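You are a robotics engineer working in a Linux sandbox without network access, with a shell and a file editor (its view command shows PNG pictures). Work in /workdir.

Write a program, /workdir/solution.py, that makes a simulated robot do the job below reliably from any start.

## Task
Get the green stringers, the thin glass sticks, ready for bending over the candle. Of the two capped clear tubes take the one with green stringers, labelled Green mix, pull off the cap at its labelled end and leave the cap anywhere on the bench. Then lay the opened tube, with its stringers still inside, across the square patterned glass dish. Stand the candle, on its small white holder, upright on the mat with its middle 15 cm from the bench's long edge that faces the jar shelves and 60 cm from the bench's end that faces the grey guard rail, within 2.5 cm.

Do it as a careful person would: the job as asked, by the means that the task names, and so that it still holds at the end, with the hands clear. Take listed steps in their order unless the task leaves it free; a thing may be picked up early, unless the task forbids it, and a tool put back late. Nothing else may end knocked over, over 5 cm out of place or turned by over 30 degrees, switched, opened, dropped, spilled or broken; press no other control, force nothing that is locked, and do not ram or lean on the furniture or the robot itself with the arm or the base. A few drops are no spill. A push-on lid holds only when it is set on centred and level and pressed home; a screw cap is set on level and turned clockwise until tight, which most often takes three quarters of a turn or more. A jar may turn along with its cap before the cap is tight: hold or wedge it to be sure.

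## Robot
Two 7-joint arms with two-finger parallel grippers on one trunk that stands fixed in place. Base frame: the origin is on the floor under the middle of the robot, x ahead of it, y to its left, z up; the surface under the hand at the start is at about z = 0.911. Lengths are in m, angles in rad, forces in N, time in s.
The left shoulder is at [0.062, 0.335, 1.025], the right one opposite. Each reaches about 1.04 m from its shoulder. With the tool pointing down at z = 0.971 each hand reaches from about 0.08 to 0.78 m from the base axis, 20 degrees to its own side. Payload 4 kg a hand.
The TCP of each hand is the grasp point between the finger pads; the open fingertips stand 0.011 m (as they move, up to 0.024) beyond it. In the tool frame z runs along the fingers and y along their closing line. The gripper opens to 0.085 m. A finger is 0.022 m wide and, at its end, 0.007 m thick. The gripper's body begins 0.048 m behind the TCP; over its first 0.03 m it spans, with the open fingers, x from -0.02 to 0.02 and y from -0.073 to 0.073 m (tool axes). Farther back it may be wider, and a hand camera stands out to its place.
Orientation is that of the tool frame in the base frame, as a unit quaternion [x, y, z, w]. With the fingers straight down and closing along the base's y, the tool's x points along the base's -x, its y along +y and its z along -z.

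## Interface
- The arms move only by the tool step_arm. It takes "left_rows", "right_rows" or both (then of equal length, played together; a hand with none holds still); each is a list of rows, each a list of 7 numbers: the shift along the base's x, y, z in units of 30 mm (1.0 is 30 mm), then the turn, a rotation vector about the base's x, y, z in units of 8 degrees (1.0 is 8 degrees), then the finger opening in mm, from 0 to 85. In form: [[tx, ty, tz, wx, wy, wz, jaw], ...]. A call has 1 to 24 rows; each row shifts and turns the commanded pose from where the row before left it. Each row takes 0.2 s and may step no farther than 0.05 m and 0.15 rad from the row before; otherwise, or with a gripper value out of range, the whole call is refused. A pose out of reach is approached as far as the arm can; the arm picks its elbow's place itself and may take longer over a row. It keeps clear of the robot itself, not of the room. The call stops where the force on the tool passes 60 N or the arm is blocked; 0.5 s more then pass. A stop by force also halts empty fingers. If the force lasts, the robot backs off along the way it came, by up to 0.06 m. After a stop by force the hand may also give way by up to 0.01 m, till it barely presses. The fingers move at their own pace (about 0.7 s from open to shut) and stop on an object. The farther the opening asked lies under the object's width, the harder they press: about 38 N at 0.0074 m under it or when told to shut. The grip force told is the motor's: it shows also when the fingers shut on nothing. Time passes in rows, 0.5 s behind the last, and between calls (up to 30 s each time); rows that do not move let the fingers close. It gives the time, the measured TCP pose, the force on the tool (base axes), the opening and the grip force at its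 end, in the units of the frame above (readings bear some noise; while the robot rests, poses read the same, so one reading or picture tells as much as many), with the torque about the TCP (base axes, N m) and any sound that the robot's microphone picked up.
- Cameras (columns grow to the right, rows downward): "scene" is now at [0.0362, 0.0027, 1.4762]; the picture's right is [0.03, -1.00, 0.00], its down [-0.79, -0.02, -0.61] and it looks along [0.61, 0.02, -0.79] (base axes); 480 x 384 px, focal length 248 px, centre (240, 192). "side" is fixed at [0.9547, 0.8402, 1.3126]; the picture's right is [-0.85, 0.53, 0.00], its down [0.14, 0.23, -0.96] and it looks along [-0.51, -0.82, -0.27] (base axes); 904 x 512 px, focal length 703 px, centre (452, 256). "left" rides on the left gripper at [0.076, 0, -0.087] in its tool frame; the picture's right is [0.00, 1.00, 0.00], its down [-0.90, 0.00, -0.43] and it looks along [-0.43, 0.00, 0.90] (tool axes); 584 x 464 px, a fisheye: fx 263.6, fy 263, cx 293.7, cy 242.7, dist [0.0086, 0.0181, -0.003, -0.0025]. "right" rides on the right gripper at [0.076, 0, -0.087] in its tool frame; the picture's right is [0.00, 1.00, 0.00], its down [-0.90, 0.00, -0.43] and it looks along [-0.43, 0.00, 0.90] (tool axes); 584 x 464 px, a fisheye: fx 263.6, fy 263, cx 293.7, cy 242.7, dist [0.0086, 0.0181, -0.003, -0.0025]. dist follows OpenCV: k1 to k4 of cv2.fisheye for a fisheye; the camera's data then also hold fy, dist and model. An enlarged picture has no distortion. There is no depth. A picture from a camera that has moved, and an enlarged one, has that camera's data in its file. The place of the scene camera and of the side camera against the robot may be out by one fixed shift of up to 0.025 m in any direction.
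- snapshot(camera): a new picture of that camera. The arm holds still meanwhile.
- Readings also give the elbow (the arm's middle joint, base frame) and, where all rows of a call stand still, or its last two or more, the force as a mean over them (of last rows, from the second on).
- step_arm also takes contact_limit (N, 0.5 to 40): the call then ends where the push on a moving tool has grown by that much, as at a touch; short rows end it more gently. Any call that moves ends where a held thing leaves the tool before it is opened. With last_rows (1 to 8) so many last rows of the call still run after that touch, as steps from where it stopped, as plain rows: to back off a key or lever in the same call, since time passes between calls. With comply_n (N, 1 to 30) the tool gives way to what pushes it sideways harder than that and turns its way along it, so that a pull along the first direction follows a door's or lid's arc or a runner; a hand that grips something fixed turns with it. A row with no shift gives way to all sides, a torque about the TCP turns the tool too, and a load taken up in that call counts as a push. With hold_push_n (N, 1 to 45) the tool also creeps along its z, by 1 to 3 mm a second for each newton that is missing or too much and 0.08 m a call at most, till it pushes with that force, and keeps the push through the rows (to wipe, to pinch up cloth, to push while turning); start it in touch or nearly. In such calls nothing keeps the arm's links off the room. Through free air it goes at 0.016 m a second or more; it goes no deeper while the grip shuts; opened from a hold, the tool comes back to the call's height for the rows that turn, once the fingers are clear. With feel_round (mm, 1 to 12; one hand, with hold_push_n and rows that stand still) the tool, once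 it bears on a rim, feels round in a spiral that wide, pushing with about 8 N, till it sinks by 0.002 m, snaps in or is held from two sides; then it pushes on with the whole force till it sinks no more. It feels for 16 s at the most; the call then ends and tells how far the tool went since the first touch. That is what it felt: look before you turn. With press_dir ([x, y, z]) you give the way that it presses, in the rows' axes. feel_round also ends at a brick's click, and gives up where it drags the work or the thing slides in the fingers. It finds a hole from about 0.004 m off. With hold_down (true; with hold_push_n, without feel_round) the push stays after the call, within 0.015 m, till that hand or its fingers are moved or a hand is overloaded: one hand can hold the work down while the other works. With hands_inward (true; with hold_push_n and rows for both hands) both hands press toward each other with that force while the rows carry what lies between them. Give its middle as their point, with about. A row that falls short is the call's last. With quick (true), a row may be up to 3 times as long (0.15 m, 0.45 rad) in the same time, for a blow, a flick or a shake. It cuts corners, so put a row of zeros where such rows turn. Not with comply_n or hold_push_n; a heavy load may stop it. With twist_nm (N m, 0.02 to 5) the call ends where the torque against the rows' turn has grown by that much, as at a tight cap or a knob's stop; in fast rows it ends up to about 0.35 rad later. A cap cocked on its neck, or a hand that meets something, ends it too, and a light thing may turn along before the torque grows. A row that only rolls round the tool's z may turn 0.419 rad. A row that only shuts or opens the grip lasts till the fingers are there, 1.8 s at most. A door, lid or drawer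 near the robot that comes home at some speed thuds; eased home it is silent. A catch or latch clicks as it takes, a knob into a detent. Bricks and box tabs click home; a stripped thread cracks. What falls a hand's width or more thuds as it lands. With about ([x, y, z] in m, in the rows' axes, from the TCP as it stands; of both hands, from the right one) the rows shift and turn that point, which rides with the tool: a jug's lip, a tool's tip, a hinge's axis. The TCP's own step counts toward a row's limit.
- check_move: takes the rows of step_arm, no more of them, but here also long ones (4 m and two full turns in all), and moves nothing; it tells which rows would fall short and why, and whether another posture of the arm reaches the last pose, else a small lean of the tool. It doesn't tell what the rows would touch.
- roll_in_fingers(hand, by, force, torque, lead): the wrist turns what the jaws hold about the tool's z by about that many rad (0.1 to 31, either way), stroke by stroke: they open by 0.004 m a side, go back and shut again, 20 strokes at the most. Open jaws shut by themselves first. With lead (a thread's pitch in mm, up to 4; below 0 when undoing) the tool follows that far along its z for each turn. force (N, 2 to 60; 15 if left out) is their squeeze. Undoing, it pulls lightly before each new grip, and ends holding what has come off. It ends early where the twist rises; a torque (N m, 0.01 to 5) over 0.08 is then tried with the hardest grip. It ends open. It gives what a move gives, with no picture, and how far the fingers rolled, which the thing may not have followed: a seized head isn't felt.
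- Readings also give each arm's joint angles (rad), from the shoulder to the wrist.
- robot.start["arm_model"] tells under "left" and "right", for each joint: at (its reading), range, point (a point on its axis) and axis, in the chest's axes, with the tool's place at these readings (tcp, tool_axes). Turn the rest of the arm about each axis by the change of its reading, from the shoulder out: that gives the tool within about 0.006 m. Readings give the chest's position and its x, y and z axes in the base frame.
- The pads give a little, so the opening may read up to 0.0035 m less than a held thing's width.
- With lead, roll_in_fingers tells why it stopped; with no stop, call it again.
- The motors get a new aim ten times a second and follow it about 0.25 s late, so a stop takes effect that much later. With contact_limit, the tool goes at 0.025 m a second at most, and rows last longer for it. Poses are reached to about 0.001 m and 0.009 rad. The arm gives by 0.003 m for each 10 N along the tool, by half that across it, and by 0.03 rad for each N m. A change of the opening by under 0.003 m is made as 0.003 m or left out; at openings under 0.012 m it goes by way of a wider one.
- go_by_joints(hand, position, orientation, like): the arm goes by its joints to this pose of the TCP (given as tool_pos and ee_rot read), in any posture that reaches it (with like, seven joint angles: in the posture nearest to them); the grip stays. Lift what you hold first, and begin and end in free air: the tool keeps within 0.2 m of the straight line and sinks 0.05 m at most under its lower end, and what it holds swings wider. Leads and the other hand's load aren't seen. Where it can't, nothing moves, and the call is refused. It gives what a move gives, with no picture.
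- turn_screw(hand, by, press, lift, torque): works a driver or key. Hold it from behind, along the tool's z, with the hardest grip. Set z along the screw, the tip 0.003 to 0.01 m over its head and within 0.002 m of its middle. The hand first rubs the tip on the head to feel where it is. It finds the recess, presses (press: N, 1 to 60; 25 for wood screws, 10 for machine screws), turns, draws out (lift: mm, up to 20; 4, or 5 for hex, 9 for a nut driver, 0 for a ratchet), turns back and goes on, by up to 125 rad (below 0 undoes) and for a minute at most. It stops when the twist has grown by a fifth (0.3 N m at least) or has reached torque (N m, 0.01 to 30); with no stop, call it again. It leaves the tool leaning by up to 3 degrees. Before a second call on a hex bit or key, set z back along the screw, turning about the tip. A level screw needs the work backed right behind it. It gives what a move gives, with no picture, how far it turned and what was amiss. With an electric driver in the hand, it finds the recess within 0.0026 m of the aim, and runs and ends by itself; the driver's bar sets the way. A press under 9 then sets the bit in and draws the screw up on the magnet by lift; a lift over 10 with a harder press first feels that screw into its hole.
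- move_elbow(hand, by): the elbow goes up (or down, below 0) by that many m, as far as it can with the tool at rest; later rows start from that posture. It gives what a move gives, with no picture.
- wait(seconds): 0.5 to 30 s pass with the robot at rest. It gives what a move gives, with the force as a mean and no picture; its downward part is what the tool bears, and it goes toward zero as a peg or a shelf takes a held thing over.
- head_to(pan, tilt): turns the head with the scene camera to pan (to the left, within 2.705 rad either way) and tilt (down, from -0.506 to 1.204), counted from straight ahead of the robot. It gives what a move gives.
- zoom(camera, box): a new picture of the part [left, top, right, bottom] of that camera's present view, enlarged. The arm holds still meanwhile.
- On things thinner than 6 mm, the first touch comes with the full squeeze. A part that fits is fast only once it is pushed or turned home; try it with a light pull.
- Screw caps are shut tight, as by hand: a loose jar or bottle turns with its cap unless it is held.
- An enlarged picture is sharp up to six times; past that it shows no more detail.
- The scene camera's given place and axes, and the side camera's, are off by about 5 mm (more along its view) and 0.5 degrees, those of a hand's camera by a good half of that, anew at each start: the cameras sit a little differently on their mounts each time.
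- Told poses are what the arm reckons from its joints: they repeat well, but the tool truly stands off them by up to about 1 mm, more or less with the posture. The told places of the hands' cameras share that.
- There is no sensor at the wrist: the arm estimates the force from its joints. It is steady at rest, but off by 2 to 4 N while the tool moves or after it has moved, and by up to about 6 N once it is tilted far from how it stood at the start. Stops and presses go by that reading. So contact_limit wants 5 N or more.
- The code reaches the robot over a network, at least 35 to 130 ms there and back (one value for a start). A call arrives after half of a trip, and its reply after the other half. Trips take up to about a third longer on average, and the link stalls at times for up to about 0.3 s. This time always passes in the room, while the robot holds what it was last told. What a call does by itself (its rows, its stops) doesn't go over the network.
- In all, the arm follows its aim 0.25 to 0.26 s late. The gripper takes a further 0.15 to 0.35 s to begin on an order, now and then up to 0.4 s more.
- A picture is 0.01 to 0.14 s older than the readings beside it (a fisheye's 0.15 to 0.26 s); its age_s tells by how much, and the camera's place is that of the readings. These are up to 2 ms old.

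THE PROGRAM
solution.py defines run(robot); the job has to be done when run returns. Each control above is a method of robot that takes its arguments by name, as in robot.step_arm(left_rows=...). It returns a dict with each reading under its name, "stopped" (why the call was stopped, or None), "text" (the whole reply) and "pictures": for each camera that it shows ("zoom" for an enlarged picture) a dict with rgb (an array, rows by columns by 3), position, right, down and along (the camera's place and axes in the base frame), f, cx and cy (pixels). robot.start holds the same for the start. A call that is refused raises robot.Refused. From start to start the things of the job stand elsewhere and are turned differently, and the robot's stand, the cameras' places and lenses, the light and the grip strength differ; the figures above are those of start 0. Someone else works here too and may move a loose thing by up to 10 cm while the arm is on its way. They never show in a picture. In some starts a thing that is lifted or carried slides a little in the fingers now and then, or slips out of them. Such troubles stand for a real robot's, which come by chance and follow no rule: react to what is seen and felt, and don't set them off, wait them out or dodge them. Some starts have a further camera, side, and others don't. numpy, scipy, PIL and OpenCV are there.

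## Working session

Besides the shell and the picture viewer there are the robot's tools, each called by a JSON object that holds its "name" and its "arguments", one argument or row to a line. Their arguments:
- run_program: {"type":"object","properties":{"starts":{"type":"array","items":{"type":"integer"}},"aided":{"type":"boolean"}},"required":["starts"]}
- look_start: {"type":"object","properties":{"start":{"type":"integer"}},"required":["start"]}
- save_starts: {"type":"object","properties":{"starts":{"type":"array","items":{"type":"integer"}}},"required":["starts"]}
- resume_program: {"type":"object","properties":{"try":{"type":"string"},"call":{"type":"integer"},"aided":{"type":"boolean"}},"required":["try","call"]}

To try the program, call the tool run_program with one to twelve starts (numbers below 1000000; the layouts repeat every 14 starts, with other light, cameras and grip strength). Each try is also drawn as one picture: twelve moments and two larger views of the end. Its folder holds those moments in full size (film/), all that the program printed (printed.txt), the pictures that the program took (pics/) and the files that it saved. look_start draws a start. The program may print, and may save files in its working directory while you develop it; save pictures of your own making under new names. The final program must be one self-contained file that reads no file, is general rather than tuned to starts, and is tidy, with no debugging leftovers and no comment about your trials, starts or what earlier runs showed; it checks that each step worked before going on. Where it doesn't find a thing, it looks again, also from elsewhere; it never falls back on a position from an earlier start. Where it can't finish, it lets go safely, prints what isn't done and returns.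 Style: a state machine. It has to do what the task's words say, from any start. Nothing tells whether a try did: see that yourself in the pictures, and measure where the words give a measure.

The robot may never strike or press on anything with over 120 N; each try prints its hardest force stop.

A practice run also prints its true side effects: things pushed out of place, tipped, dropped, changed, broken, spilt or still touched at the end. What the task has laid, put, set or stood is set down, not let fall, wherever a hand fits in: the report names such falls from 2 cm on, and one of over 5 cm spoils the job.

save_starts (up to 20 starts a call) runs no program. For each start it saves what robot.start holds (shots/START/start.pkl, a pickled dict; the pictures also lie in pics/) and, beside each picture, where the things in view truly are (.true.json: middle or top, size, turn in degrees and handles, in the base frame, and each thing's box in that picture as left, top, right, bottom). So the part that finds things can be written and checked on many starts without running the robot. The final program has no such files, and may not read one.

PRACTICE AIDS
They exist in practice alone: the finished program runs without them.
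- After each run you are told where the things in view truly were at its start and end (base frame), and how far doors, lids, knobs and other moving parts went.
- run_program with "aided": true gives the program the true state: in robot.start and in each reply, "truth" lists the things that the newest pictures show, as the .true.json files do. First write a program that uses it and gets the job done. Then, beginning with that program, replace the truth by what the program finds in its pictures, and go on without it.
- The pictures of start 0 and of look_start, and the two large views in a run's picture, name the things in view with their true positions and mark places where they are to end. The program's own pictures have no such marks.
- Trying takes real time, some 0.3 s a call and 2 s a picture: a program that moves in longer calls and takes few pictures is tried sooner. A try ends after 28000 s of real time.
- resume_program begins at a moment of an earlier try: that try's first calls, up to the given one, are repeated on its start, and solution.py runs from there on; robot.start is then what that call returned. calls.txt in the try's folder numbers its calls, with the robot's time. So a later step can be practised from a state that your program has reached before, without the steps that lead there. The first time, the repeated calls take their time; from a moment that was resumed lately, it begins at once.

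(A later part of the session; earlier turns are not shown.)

{"name": "run_program", "arguments": {
  "starts": [200,201,202,203,204,205,206]
}}

```text
start 200: the program ran to its end; ended at 196 s after 129 calls; force stops 0; side effects: none; picture: runs/022_start200/film.png
truly, at the start (base frame, m): stringer tube middle [0.508, -0.226, 0.921], turned 69.0 degrees; fused glass dish middle [0.423, 0.284, 0.923], turned -90.0 degrees; kiln post middle [0.524, 0.05, 0.92], turned 87.0 degrees; mesh mat top [0.55, 0.01, 0.911], turned 90.0 degrees; candle middle [0.524, 0.052, 0.968], turned 90.0 degrees; stringer section middle [0.375, -0.095, 0.912], turned to -0.0 degrees (shut 0.0, open 135.0); stringer section middle [0.382, -0.092, 0.912], turned to 0.0 degrees (shut 0.0, open 135.0); stringer section middle [0.411, -0.112, 0.912], turned to -0.0 degrees (shut 0.0, open 135.0); stringer section middle [0.434, -0.137, 0.914], turned to -0.0 degrees (shut 0.0, open 135.0); stringer section middle [0.418, -0.109, 0.912], turned to 0.0 degrees (shut 0.0, open 135.0); tweezers middle [0.457, -0.064, 0.912], turned -6.0 degrees; tweezers arm middle [0.469, -0.065, 0.916], turned to -0.0 degrees (shut 0.0, open 4.0); stringer section middle [0.504, -0.17, 0.914], turned to -0.0 degrees (shut 0.0, open 135.0); stringer bundle middle [0.506, -0.225, 0.92], turned 69.0 degrees; stringer tube middle [0.518, -0.258, 0.921], turned 70.0 degrees; stringer bundle middle [0.516, -0.257, 0.92], turned 70.0 degrees
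truly, at the end (base frame, m): stringer tube middle [0.424, 0.285, 0.934], turned 90.0 degrees; fused glass dish middle [0.423, 0.284, 0.923], turned -90.0 degrees; kiln post middle [0.422, 0.023, 0.92], turned 103.0 degrees; mesh mat top [0.55, 0.01, 0.911], turned 90.0 degrees; tube cap middle [0.549, -0.425, 0.915], turned -65.0 degrees; tube cap middle [0.671, -0.372, 0.916], turned 90.0 degrees; stringer bundle middle [0.423, 0.285, 0.933], turned 90.0 degrees; tube cap middle [0.724, -0.335, 0.921], turned 70.0 degrees; stringer bundle middle [0.516, -0.258, 0.92], turned 70.0 degrees; stringer tube middle [0.518, -0.258, 0.921], turned 70.0 degrees; stringer tube middle [0.708, -0.269, 0.919], turned -116.0 degrees; stringer section middle [0.676, -0.258, 0.914], turned to 0.0 degrees (shut 0.0, open 135.0); stringer section middle [0.711, -0.275, 0.914], turned to 0.0 degrees (shut 0.0, open 135.0); stringer section middle [0.715, -0.272, 0.915], turned to 0.0 degrees (shut 0.0, open 135.0); stringer section middle [0.732, -0.282, 0.915], turned to 0.0 degrees (shut 0.0, open 135.0); stringer section middle [0.747, -0.292, 0.915], turned to 0.0 degrees (shut 0.0, open 135.0)
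truly, parts that move: stringer section turns from 0 (shut) to 135 (open) degrees: -0 at the start, -0 to -0 on the way, -0 at the end; stringer section turns from 0 (shut) to 135 (open) degrees: 0 at the start, 0 to 0 on the way, 0 at the end; stringer section turns from 0 (shut) to 135 (open) degrees: -0 at the start, -0 to -0 on the way, -0 at the end; stringer section turns from 0 (shut) to 135 (open) degrees: -0 at the start, -0 to -0 on the way, -0 at the end; stringer section turns from 0 (shut) to 135 (open) degrees: 0 at the start, 0 to 0 on the way, 0 at the end; tweezers arm turns from 0 (shut) to 4 (open) degrees: -0 at the start, -0 to -0 on the way, -0 at the end; stringer section turns from 0 (shut) to 135 (open) degrees: -0 at the start, -0 to -0 on the way, -0 at the end; stringer section turns from 0 (shut) to 135 (open) degrees: 0 at the start, 0 to 0 on the way, 0 at the end
The job is done.

start 201: the program ran to its end; ended at 197 s after 129 calls; force stops 0; side effects: none; picture: runs/022_start201/film.png
truly, at the start (base frame, m): stringer tube middle [0.458, -0.226, 0.921], turned 69.0 degrees; fused glass dish middle [0.478, 0.27, 0.923], turned 1.0 degrees; kiln post middle [0.474, 0.05, 0.92], turned 87.0 degrees; mesh mat top [0.5, 0.01, 0.911], turned 90.0 degrees; candle middle [0.474, 0.052, 0.968], turned 90.0 degrees; stringer section middle [0.491, 0.124, 0.912], turned to -0.0 degrees (shut 0.0, open 135.0); stringer section middle [0.384, -0.137, 0.914], turned to -0.0 degrees (shut 0.0, open 135.0); glass stringer middle [0.523, 0.119, 0.912], turned -9.0 degrees; tweezers middle [0.407, -0.064, 0.912], turned -6.0 degrees; stringer section middle [0.325, -0.095, 0.912], turned to -0.0 degrees (shut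 0.0, open 135.0); stringer section middle [0.415, -0.157, 0.914], turned to -0.0 degrees (shut 0.0, open 135.0); stringer section middle [0.332, -0.092, 0.912], turned to 0.0 degrees (shut 0.0, open 135.0); tweezers arm middle [0.419, -0.065, 0.916], turned to -0.0 degrees (shut 0.0, open 4.0); stringer section middle [0.556, 0.114, 0.912], turned to -0.0 degrees (shut 0.0, open 135.0); stringer bundle middle [0.456, -0.226, 0.92], turned 69.0 degrees; stringer tube middle [0.467, -0.258, 0.921], turned 70.0 degrees
truly, at the end (base frame, m): stringer tube middle [0.478, 0.269, 0.934], turned 92.0 degrees; fused glass dish middle [0.478, 0.27, 0.923], turned 1.0 degrees; kiln post middle [0.376, 0.022, 0.92], turned 101.0 degrees; mesh mat top [0.5, 0.01, 0.911], turned 90.0 degrees; tube cap middle [0.531, -0.427, 0.915], turned -66.0 degrees; tube cap middle [0.621, -0.373, 0.916], turned 90.0 degrees; tube cap middle [0.674, -0.335, 0.921], turned 70.0 degrees; stringer bundle middle [0.477, 0.269, 0.933], turned 92.0 degrees; stringer tube middle [0.658, -0.27, 0.919], turned -116.0 degrees; stringer bundle middle [0.466, -0.258, 0.92], turned 70.0 degrees; stringer tube middle [0.467, -0.258, 0.921], turned 70.0 degrees; glass tile middle [0.65, 0.168, 0.915], turned 125.0 degrees; glass tile middle [0.682, 0.187, 0.912], turned 145.0 degrees; glass tile middle [0.621, 0.151, 0.915], turned 110.0 degrees; stringer section middle [0.491, 0.124, 0.912], turned to -0.0 degrees (shut 0.0, open 135.0); gas lighter middle [0.835, 0.38, 0.919], turned 90.0 degrees
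truly, parts that move: stringer section turns from 0 (shut) to 135 (open) degrees: -0 at the start, -0 to -0 on the way, -0 at the end; stringer section turns from 0 (shut) to 135 (open) degrees: -0 at the start, -0 to -0 on the way, -0 at the end; stringer section turns from 0 (shut) to 135 (open) degrees: -0 at the start, -0 to -0 on the way, -0 at the end; stringer section turns from 0 (shut) to 135 (open) degrees: -0 at the start, -0 to -0 on the way, -0 at the end; stringer section turns from 0 (shut) to 135 (open) degrees: 0 at the start, 0 to 0 on the way, 0 at the end; tweezers arm turns from 0 (shut) to 4 (open) degrees: -0 at the start, -0 to -0 on the way, -0 at the end; stringer section turns from 0 (shut) to 135 (open) degrees: -0 at the start, -0 to -0 on the way, -0 at the end; stringer section turns from 0 (shut) to 135 (open) degrees: -0 at the start, -0 to -0 on the way, -0 at the end
The job is done.

start 202: the program ran to its end; ended at 196 s after 130 calls; force stops 0; side effects: none; picture: runs/022_start202/film.png
truly, at the start (base frame, m): stringer tube middle [0.458, -0.226, 0.921], turned 69.0 degrees; fused glass dish middle [0.437, 0.309, 0.923], turned 1.0 degrees; kiln post middle [0.474, 0.05, 0.92], turned 87.0 degrees; mesh mat top [0.5, 0.01, 0.911], turned 90.0 degrees; stringer tube middle [0.467, -0.258, 0.921], turned 70.0 degrees; stringer bundle middle [0.456, -0.226, 0.92], turned 69.0 degrees; stringer bundle middle [0.466, -0.258, 0.92], turned 70.0 degrees; stringer section middle [0.415, -0.157, 0.914], turned to -0.0 degrees (shut 0.0, open 135.0); stringer section middle [0.401, -0.147, 0.914], turned to 0.0 degrees (shut 0.0, open 135.0); stringer section middle [0.384, -0.137, 0.914], turned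 to -0.0 degrees (shut 0.0, open 135.0); stringer section middle [0.511, -0.195, 0.914], turned to -0.0 degrees (shut 0.0, open 135.0); stringer section middle [0.361, -0.112, 0.912], turned to -0.0 degrees (shut 0.0, open 135.0); stringer section middle [0.368, -0.109, 0.912], turned to 0.0 degrees (shut 0.0, open 135.0); stringer section middle [0.332, -0.092, 0.912], turned to 0.0 degrees (shut 0.0, open 135.0); stringer section middle [0.325, -0.095, 0.912], turned to -0.0 degrees (shut 0.0, open 135.0); tweezers arm middle [0.419, -0.065, 0.916], turned to -0.0 degrees (shut 0.0, open 4.0)
truly, at the end (base frame, m): stringer tube middle [0.439, 0.309, 0.934], turned 91.0 degrees; fused glass dish middle [0.437, 0.309, 0.923], turned 1.0 degrees; kiln post middle [0.374, 0.021, 0.92], turned 103.0 degrees; mesh mat top [0.5, 0.01, 0.911], turned 90.0 degrees; tube cap middle [0.546, -0.434, 0.915], turned -73.0 degrees; tube cap middle [0.621, -0.373, 0.916], turned 90.0 degrees; stringer bundle middle [0.438, 0.309, 0.933], turned 91.0 degrees; tube cap middle [0.674, -0.335, 0.921], turned 70.0 degrees; stringer tube middle [0.658, -0.27, 0.919], turned -116.0 degrees; stringer section middle [0.687, -0.28, 0.914], turned to 0.0 degrees (shut 0.0, open 135.0); stringer section middle [0.757, -0.314, 0.915], turned to 0.0 degrees (shut 0.0, open 135.0); stringer bundle middle [0.466, -0.258, 0.92], turned 70.0 degrees; stringer section middle [0.581, -0.229, 0.914], turned to -0.0 degrees (shut 0.0, open 135.0); stringer tube middle [0.467, -0.258, 0.921], turned 70.0 degrees; stringer section middle [0.511, -0.195, 0.914], turned to -0.0 degrees (shut 0.0, open 135.0); glass tile middle [0.65, 0.168, 0.915], turned 125.0 degrees
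truly, parts that move: stringer section turns from 0 (shut) to 135 (open) degrees: -0 at the start, -0 to -0 on the way, -0 at the end; stringer section turns from 0 (shut) to 135 (open) degrees: 0 at the start, 0 to 0 on the way, 0 at the end; stringer section turns from 0 (shut) to 135 (open) degrees: -0 at the start, -0 to -0 on the way, -0 at the end; stringer section turns from 0 (shut) to 135 (open) degrees: -0 at the start, -0 to -0 on the way, -0 at the end; stringer section turns from 0 (shut) to 135 (open) degrees: -0 at the start, -0 to -0 on the way, -0 at the end; stringer section turns from 0 (shut) to 135 (open) degrees: 0 at the start, 0 to 0 on the way, 0 at the end; stringer section turns from 0 (shut) to 135 (open) degrees: 0 at the start, 0 to 0 on the way, 0 at the end; stringer section turns from 0 (shut) to 135 (open) degrees: -0 at the start, -0 to -0 on the way, -0 at the end
The job is done.

start 203: the program ran to its end; ended at 186 s after 129 calls; force stops 0; side effects: none; picture: runs/022_start203/film.png
truly, at the start (base frame, m): stringer tube middle [0.458, -0.176, 0.921], turned 69.0 degrees; fused glass dish middle [0.443, 0.38, 0.923], turned 165.0 degrees; kiln post middle [0.474, 0.1, 0.92], turned 87.0 degrees; mesh mat top [0.5, 0.06, 0.911], turned 90.0 degrees; tweezers arm middle [0.419, -0.015, 0.916], turned to -0.0 degrees (shut 0.0, open 4.0); tweezers middle [0.407, -0.014, 0.912], turned -6.0 degrees; stringer bundle middle [0.456, -0.176, 0.92], turned 69.0 degrees; stringer tube middle [0.467, -0.208, 0.921], turned 70.0 degrees; stringer bundle middle [0.466, -0.208, 0.92], turned 70.0 degrees; candle middle [0.474, 0.102, 0.968], turned 90.0 degrees; stringer section middle [0.661, -0.226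, 0.914], turned to 0.0 degrees (shut 0.0, open 135.0); stringer section middle [0.665, -0.222, 0.915], turned to 0.0 degrees (shut 0.0, open 135.0); stringer tube middle [0.658, -0.22, 0.919], turned -116.0 degrees; ceramic slab middle [0.694, -0.034, 0.917], turned 87.0 degrees; tube cap middle [0.663, -0.257, 0.921], turned 69.0 degrees; glass tile middle [0.621, 0.201, 0.915], turned 110.0 degrees
truly, at the end (base frame, m): stringer tube middle [0.443, 0.38, 0.934], turned 75.0 degrees; fused glass dish middle [0.443, 0.38, 0.923], turned 165.0 degrees; kiln post middle [0.371, 0.078, 0.92], turned 102.0 degrees; mesh mat top [0.5, 0.06, 0.911], turned 90.0 degrees; stringer bundle middle [0.441, 0.381, 0.933], turned 75.0 degrees; tube cap middle [0.554, -0.387, 0.915], turned -66.0 degrees; tube cap middle [0.621, -0.323, 0.916], turned 90.0 degrees; tube cap middle [0.674, -0.285, 0.921], turned 70.0 degrees; stringer section middle [0.696, -0.242, 0.915], turned to 0.0 degrees (shut 0.0, open 135.0); stringer tube middle [0.658, -0.22, 0.919], turned -116.0 degrees; stringer section middle [0.732, -0.259, 0.915], turned to 0.0 degrees (shut 0.0, open 135.0); stringer section middle [0.717, -0.25, 0.915], turned to 0.0 degrees (shut 0.0, open 135.0); stringer section middle [0.682, -0.233, 0.915], turned to 0.0 degrees (shut 0.0, open 135.0); stringer section middle [0.661, -0.226, 0.914], turned to 0.0 degrees (shut 0.0, open 135.0); stringer section middle [0.7, -0.239, 0.915], turned to 0.0 degrees (shut 0.0, open 135.0); stringer section middle [0.735, -0.256, 0.915], turned to 0.0 degrees (shut 0.0, open 135.0)
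truly, parts that move: tweezers arm turns from 0 (shut) to 4 (open) degrees: -0 at the start, -0 to -0 on the way, -0 at the end; stringer section turns from 0 (shut) to 135 (open) degrees: 0 at the start, 0 to 0 on the way, 0 at the end; stringer section turns from 0 (shut) to 135 (open) degrees: 0 at the start, 0 to 0 on the way, 0 at the end; stringer section turns from 0 (shut) to 135 (open) degrees: -0 at the start, -0 to -0 on the way, -0 at the end; stringer section turns from 0 (shut) to 135 (open) degrees: -0 at the start, -0 to -0 on the way, -0 at the end; stringer section turns from 0 (shut) to 135 (open) degrees: -0 at the start, -0 to -0 on the way, -0 at the end; stringer section turns from 0 (shut) to 135 (open) degrees: -0 at the start, -0 to -0 on the way, -0 at the end; stringer section turns from 0 (shut) to 135 (open) degrees: 0 at the start, 0 to 0 on the way, 0 at the end
The job is done.

start 204: the program ran to its end; ended at 197 s after 130 calls; force stops 0; side effects: none; picture: runs/022_start204/film.png
truly, at the start (base frame, m): stringer tube middle [0.508, -0.276, 0.921], turned 69.0 degrees; fused glass dish middle [0.499, 0.271, 0.923], turned 82.0 degrees; kiln post middle [0.524, 0.0, 0.92], turned 87.0 degrees; mesh mat top [0.55, -0.04, 0.911], turned 90.0 degrees; stringer bundle middle [0.506, -0.275, 0.92], turned 69.0 degrees; stringer tube middle [0.518, -0.308, 0.921], turned 70.0 degrees; stringer bundle middle [0.516, -0.307, 0.92], turned 70.0 degrees; tweezers middle [0.457, -0.114, 0.912], turned -6.0 degrees; tweezers arm middle [0.469, -0.115, 0.916], turned to -0.0 degrees (shut 0.0, open 4.0); candle middle [0.524, 0.002, 0.968], turned 90.0 degrees; stringer section middle [0.38, 0.099, 0.912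], turned to 0.0 degrees (shut 0.0, open 135.0); stringer section middle [0.412, 0.094, 0.912], turned to 0.0 degrees (shut 0.0, open 135.0); stringer section middle [0.561, -0.245, 0.914], turned to -0.0 degrees (shut 0.0, open 135.0); stringer section middle [0.476, 0.084, 0.912], turned to -0.0 degrees (shut 0.0, open 135.0); stringer section middle [0.509, 0.079, 0.912], turned to -0.0 degrees (shut 0.0, open 135.0); stringer section middle [0.541, 0.074, 0.912], turned to -0.0 degrees (shut 0.0, open 135.0)
truly, at the end (base frame, m): stringer tube middle [0.502, 0.273, 0.934], turned 82.0 degrees; fused glass dish middle [0.499, 0.271, 0.923], turned 82.0 degrees; kiln post middle [0.425, -0.023, 0.92], turned 102.0 degrees; mesh mat top [0.55, -0.04, 0.911], turned 90.0 degrees; tube cap middle [0.501, -0.484, 0.915], turned -76.0 degrees; tube cap middle [0.671, -0.422, 0.916], turned 90.0 degrees; tube cap middle [0.724, -0.385, 0.921], turned 70.0 degrees; stringer bundle middle [0.502, 0.273, 0.933], turned 82.0 degrees; stringer bundle middle [0.516, -0.307, 0.92], turned 70.0 degrees; stringer tube middle [0.518, -0.308, 0.921], turned 70.0 degrees; stringer tube middle [0.708, -0.319, 0.919], turned -116.0 degrees; thick glass stringer middle [0.667, -0.296, 0.914], turned 154.0 degrees; stringer section middle [0.772, -0.346, 0.915], turned to -0.0 degrees (shut 0.0, open 135.0); stringer section middle [0.561, -0.245, 0.914], turned to -0.0 degrees (shut 0.0, open 135.0); stringer section middle [0.887, -0.403, 0.914], turned to 0.0 degrees (shut 0.0, open 135.0)
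truly, parts that move: tweezers arm turns from 0 (shut) to 4 (open) degrees: -0 at the start, -0 to -0 on the way, -0 at the end; stringer section turns from 0 (shut) to 135 (open) degrees: 0 at the start, 0 to 0 on the way, 0 at the end; stringer section turns from 0 (shut) to 135 (open) degrees: 0 at the start, 0 to 0 on the way, 0 at the end; stringer section turns from 0 (shut) to 135 (open) degrees: -0 at the start, -0 to -0 on the way, -0 at the end; stringer section turns from 0 (shut) to 135 (open) degrees: -0 at the start, -0 to -0 on the way, -0 at the end; stringer section turns from 0 (shut) to 135 (open) degrees: -0 at the start, -0 to -0 on the way, -0 at the end; stringer section turns from 0 (shut) to 135 (open) degrees: -0 at the start, -0 to -0 on the way, -0 at the end; stringer section turns from 0 (shut) to 135 (open) degrees: -0 at the start, -0 to -0 on the way, 0 at the end
The job is done.

start 205: the program ran to its end; ended at 176 s after 123 calls; force stops 0; side effects: none; picture: runs/022_start205/film.png
truly, at the start (base frame, m): stringer tube middle [0.458, -0.276, 0.921], turned 69.0 degrees; fused glass dish middle [0.394, 0.222, 0.923], turned 141.0 degrees; kiln post middle [0.474, 0.0, 0.92], turned 87.0 degrees; mesh mat top [0.5, -0.04, 0.911], turned 90.0 degrees; candle middle [0.474, 0.002, 0.968], turned 90.0 degrees; stringer section middle [0.384, -0.187, 0.914], turned to -0.0 degrees (shut 0.0, open 135.0); stringer section middle [0.325, -0.145, 0.912], turned to -0.0 degrees (shut 0.0, open 135.0); stringer section middle [0.361, -0.162, 0.912], turned to -0.0 degrees (shut 0.0, open 135.0); stringer section middle [0.332, -0.142, 0.912], turned to 0.0 degrees (shut 0.0, open 135.0); stringer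 section middle [0.415, -0.207, 0.914], turned to -0.0 degrees (shut 0.0, open 135.0); tweezers middle [0.407, -0.114, 0.912], turned -6.0 degrees; tweezers arm middle [0.419, -0.115, 0.916], turned to -0.0 degrees (shut 0.0, open 4.0); stringer section middle [0.441, -0.211, 0.914], turned to 0.0 degrees (shut 0.0, open 135.0); stringer bundle middle [0.456, -0.275, 0.92], turned 69.0 degrees; stringer tube middle [0.468, -0.308, 0.921], turned 70.0 degrees; stringer bundle middle [0.466, -0.308, 0.92], turned 70.0 degrees
truly, at the end (base frame, m): stringer tube middle [0.394, 0.221, 0.934], turned -39.0 degrees; fused glass dish middle [0.394, 0.222, 0.923], turned 141.0 degrees; kiln post middle [0.374, -0.025, 0.92], turned 102.0 degrees; mesh mat top [0.5, -0.04, 0.911], turned 90.0 degrees; tube cap middle [0.5, -0.488, 0.915], turned -65.0 degrees; tube cap middle [0.621, -0.422, 0.916], turned 90.0 degrees; tube cap middle [0.674, -0.385, 0.921], turned 70.0 degrees; stringer tube middle [0.658, -0.319, 0.919], turned -116.0 degrees; stringer section middle [0.661, -0.325, 0.914], turned to 0.0 degrees (shut 0.0, open 135.0); stringer section middle [0.682, -0.332, 0.915], turned to 0.0 degrees (shut 0.0, open 135.0); stringer section middle [0.647, -0.316, 0.915], turned to 0.0 degrees (shut 0.0, open 135.0); stringer section middle [0.697, -0.342, 0.915], turned to 0.0 degrees (shut 0.0, open 135.0); stringer section middle [0.626, -0.308, 0.914], turned to 0.0 degrees (shut 0.0, open 135.0); stringer section middle [0.718, -0.349, 0.915], turned to 0.0 degrees (shut 0.0, open 135.0); stringer section middle [0.732, -0.359, 0.915], turned to 0.0 degrees (shut 0.0, open 135.0); stringer section middle [0.735, -0.356, 0.915], turned to 0.0 degrees (shut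 0.0, open 135.0)
truly, parts that move: stringer section turns from 0 (shut) to 135 (open) degrees: -0 at the start, -0 to -0 on the way, -0 at the end; stringer section turns from 0 (shut) to 135 (open) degrees: -0 at the start, -0 to -0 on the way, -0 at the end; stringer section turns from 0 (shut) to 135 (open) degrees: -0 at the start, -0 to -0 on the way, -0 at the end; stringer section turns from 0 (shut) to 135 (open) degrees: 0 at the start, 0 to 0 on the way, 0 at the end; stringer section turns from 0 (shut) to 135 (open) degrees: -0 at the start, -0 to -0 on the way, -0 at the end; tweezers arm turns from 0 (shut) to 4 (open) degrees: -0 at the start, -0 to -0 on the way, -0 at the end; stringer section turns from 0 (shut) to 135 (open) degrees: 0 at the start, 0 to 0 on the way, 0 at the end; stringer section turns from 0 (shut) to 135 (open) degrees: -0 at the start, -0 to -0 on the way, -0 at the end
The job is done.

start 206: the program ran to its end; ended at 175 s after 123 calls; force stops 0; side effects: none; picture: runs/022_start206/film.png
truly, at the start (base frame, m): stringer tube middle [0.508, -0.226, 0.921], turned 69.0 degrees; fused glass dish middle [0.422, 0.205, 0.923], turned 44.0 degrees; kiln post middle [0.524, 0.05, 0.92], turned 87.0 degrees; mesh mat top [0.55, 0.01, 0.911], turned 90.0 degrees; candle middle [0.524, 0.052, 0.968], turned 90.0 degrees; stringer section middle [0.541, 0.124, 0.912], turned to -0.0 degrees (shut 0.0, open 135.0); stringer section middle [0.434, -0.137, 0.914], turned to -0.0 degrees (shut 0.0, open 135.0); tweezers middle [0.457, -0.064, 0.912], turned -6.0 degrees; glass stringer middle [0.573, 0.119, 0.912], turned -9.0 degrees; tweezers arm middle [0.469, -0.065, 0.916], turned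 to -0.0 degrees (shut 0.0, open 4.0); stringer tube middle [0.518, -0.258, 0.921], turned 70.0 degrees; stringer bundle middle [0.506, -0.225, 0.92], turned 69.0 degrees; stringer bundle middle [0.516, -0.257, 0.92], turned 70.0 degrees; stringer section middle [0.606, 0.114, 0.912], turned to -0.0 degrees (shut 0.0, open 135.0); stringer section middle [0.638, 0.109, 0.912], turned to -0.0 degrees (shut 0.0, open 135.0); stringer section middle [0.561, -0.195, 0.914], turned to -0.0 degrees (shut 0.0, open 135.0)
truly, at the end (base frame, m): stringer tube middle [0.421, 0.204, 0.934], turned -45.0 degrees; fused glass dish middle [0.422, 0.205, 0.923], turned 44.0 degrees; kiln post middle [0.424, 0.023, 0.92], turned 102.0 degrees; mesh mat top [0.55, 0.01, 0.911], turned 90.0 degrees; tube cap middle [0.547, -0.435, 0.915], turned -69.0 degrees; tube cap middle [0.671, -0.372, 0.916], turned 90.0 degrees; tube cap middle [0.724, -0.335, 0.921], turned 70.0 degrees; stringer bundle middle [0.516, -0.258, 0.92], turned 70.0 degrees; stringer tube middle [0.517, -0.259, 0.921], turned 70.0 degrees; stringer tube middle [0.708, -0.269, 0.919], turned -116.0 degrees; stringer bundle middle [0.42, 0.203, 0.933], turned -45.0 degrees; stringer section middle [0.561, -0.195, 0.914], turned to -0.0 degrees (shut 0.0, open 135.0); stringer section middle [0.541, 0.124, 0.912], turned to -0.0 degrees (shut 0.0, open 135.0)
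truly, parts that move: stringer section turns from 0 (shut) to 135 (open) degrees: -0 at the start, -0 to -0 on the way, -0 at the end; stringer section turns from 0 (shut) to 135 (open) degrees: -0 at the start, -0 to -0 on the way, -0 at the end; tweezers arm turns from 0 (shut) to 4 (open) degrees: -0 at the start, -0 to -0 on the way, -0 at the end; stringer section turns from 0 (shut) to 135 (open) degrees: -0 at the start, -0 to -0 on the way, -0 at the end; stringer section turns from 0 (shut) to 135 (open) degrees: -0 at the start, -0 to -0 on the way, -0 at the end; stringer section turns from 0 (shut) to 135 (open) degrees: -0 at the start, -0 to -0 on the way, -0 at the end; stringer section turns from 0 (shut) to 135 (open) degrees: -0 at the start, -0 to -0 on the way, -0 at the end; stringer section turns from 0 (shut) to 135 (open) degrees: -0 at the start, -0 to -0 on the way, -0 at the end
The job is done.
```

View /workdir/runs/022_start200/film.png

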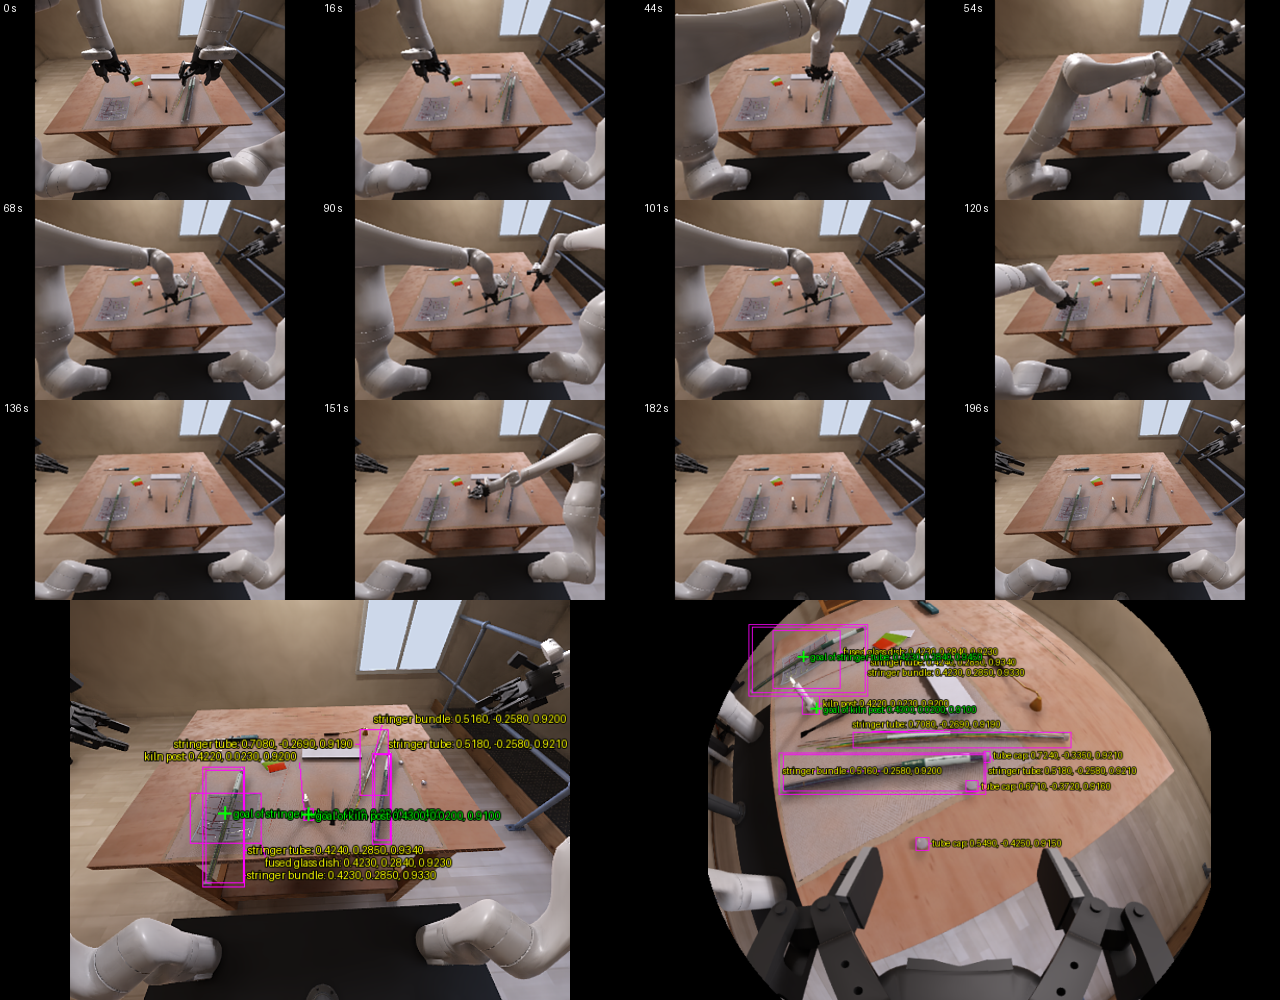

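```bash
cd /workdir && ls runs/022_start200 runs/022_start200/film; ls runs/022_start200/pics | tail -8; cat runs/022_start200/printed.txt; tail -5 runs/022_start200/calls.txt
```

```text
runs/022_start200:
calls.txt
film
film.png
pics
printed.txt
solution.py

runs/022_start200/film:
00_0s.png
01_16s.png
02_44s.png
03_54s.png
04_68s.png
05_90s.png
06_101s.png
07_120s.png
08_136s.png
09_151s.png
10_182s.png
11_196s.png
142_right.json
142_right.png
146_right.json
146_right.png
150_left.json
150_left.png
154_left.json
154_left.png
The job is done.
125 191.7 s wait
126 191.8 s snapshot
127 194.7 s step_arm
128 195.8 s wait
129 195.9 s snapshot
```

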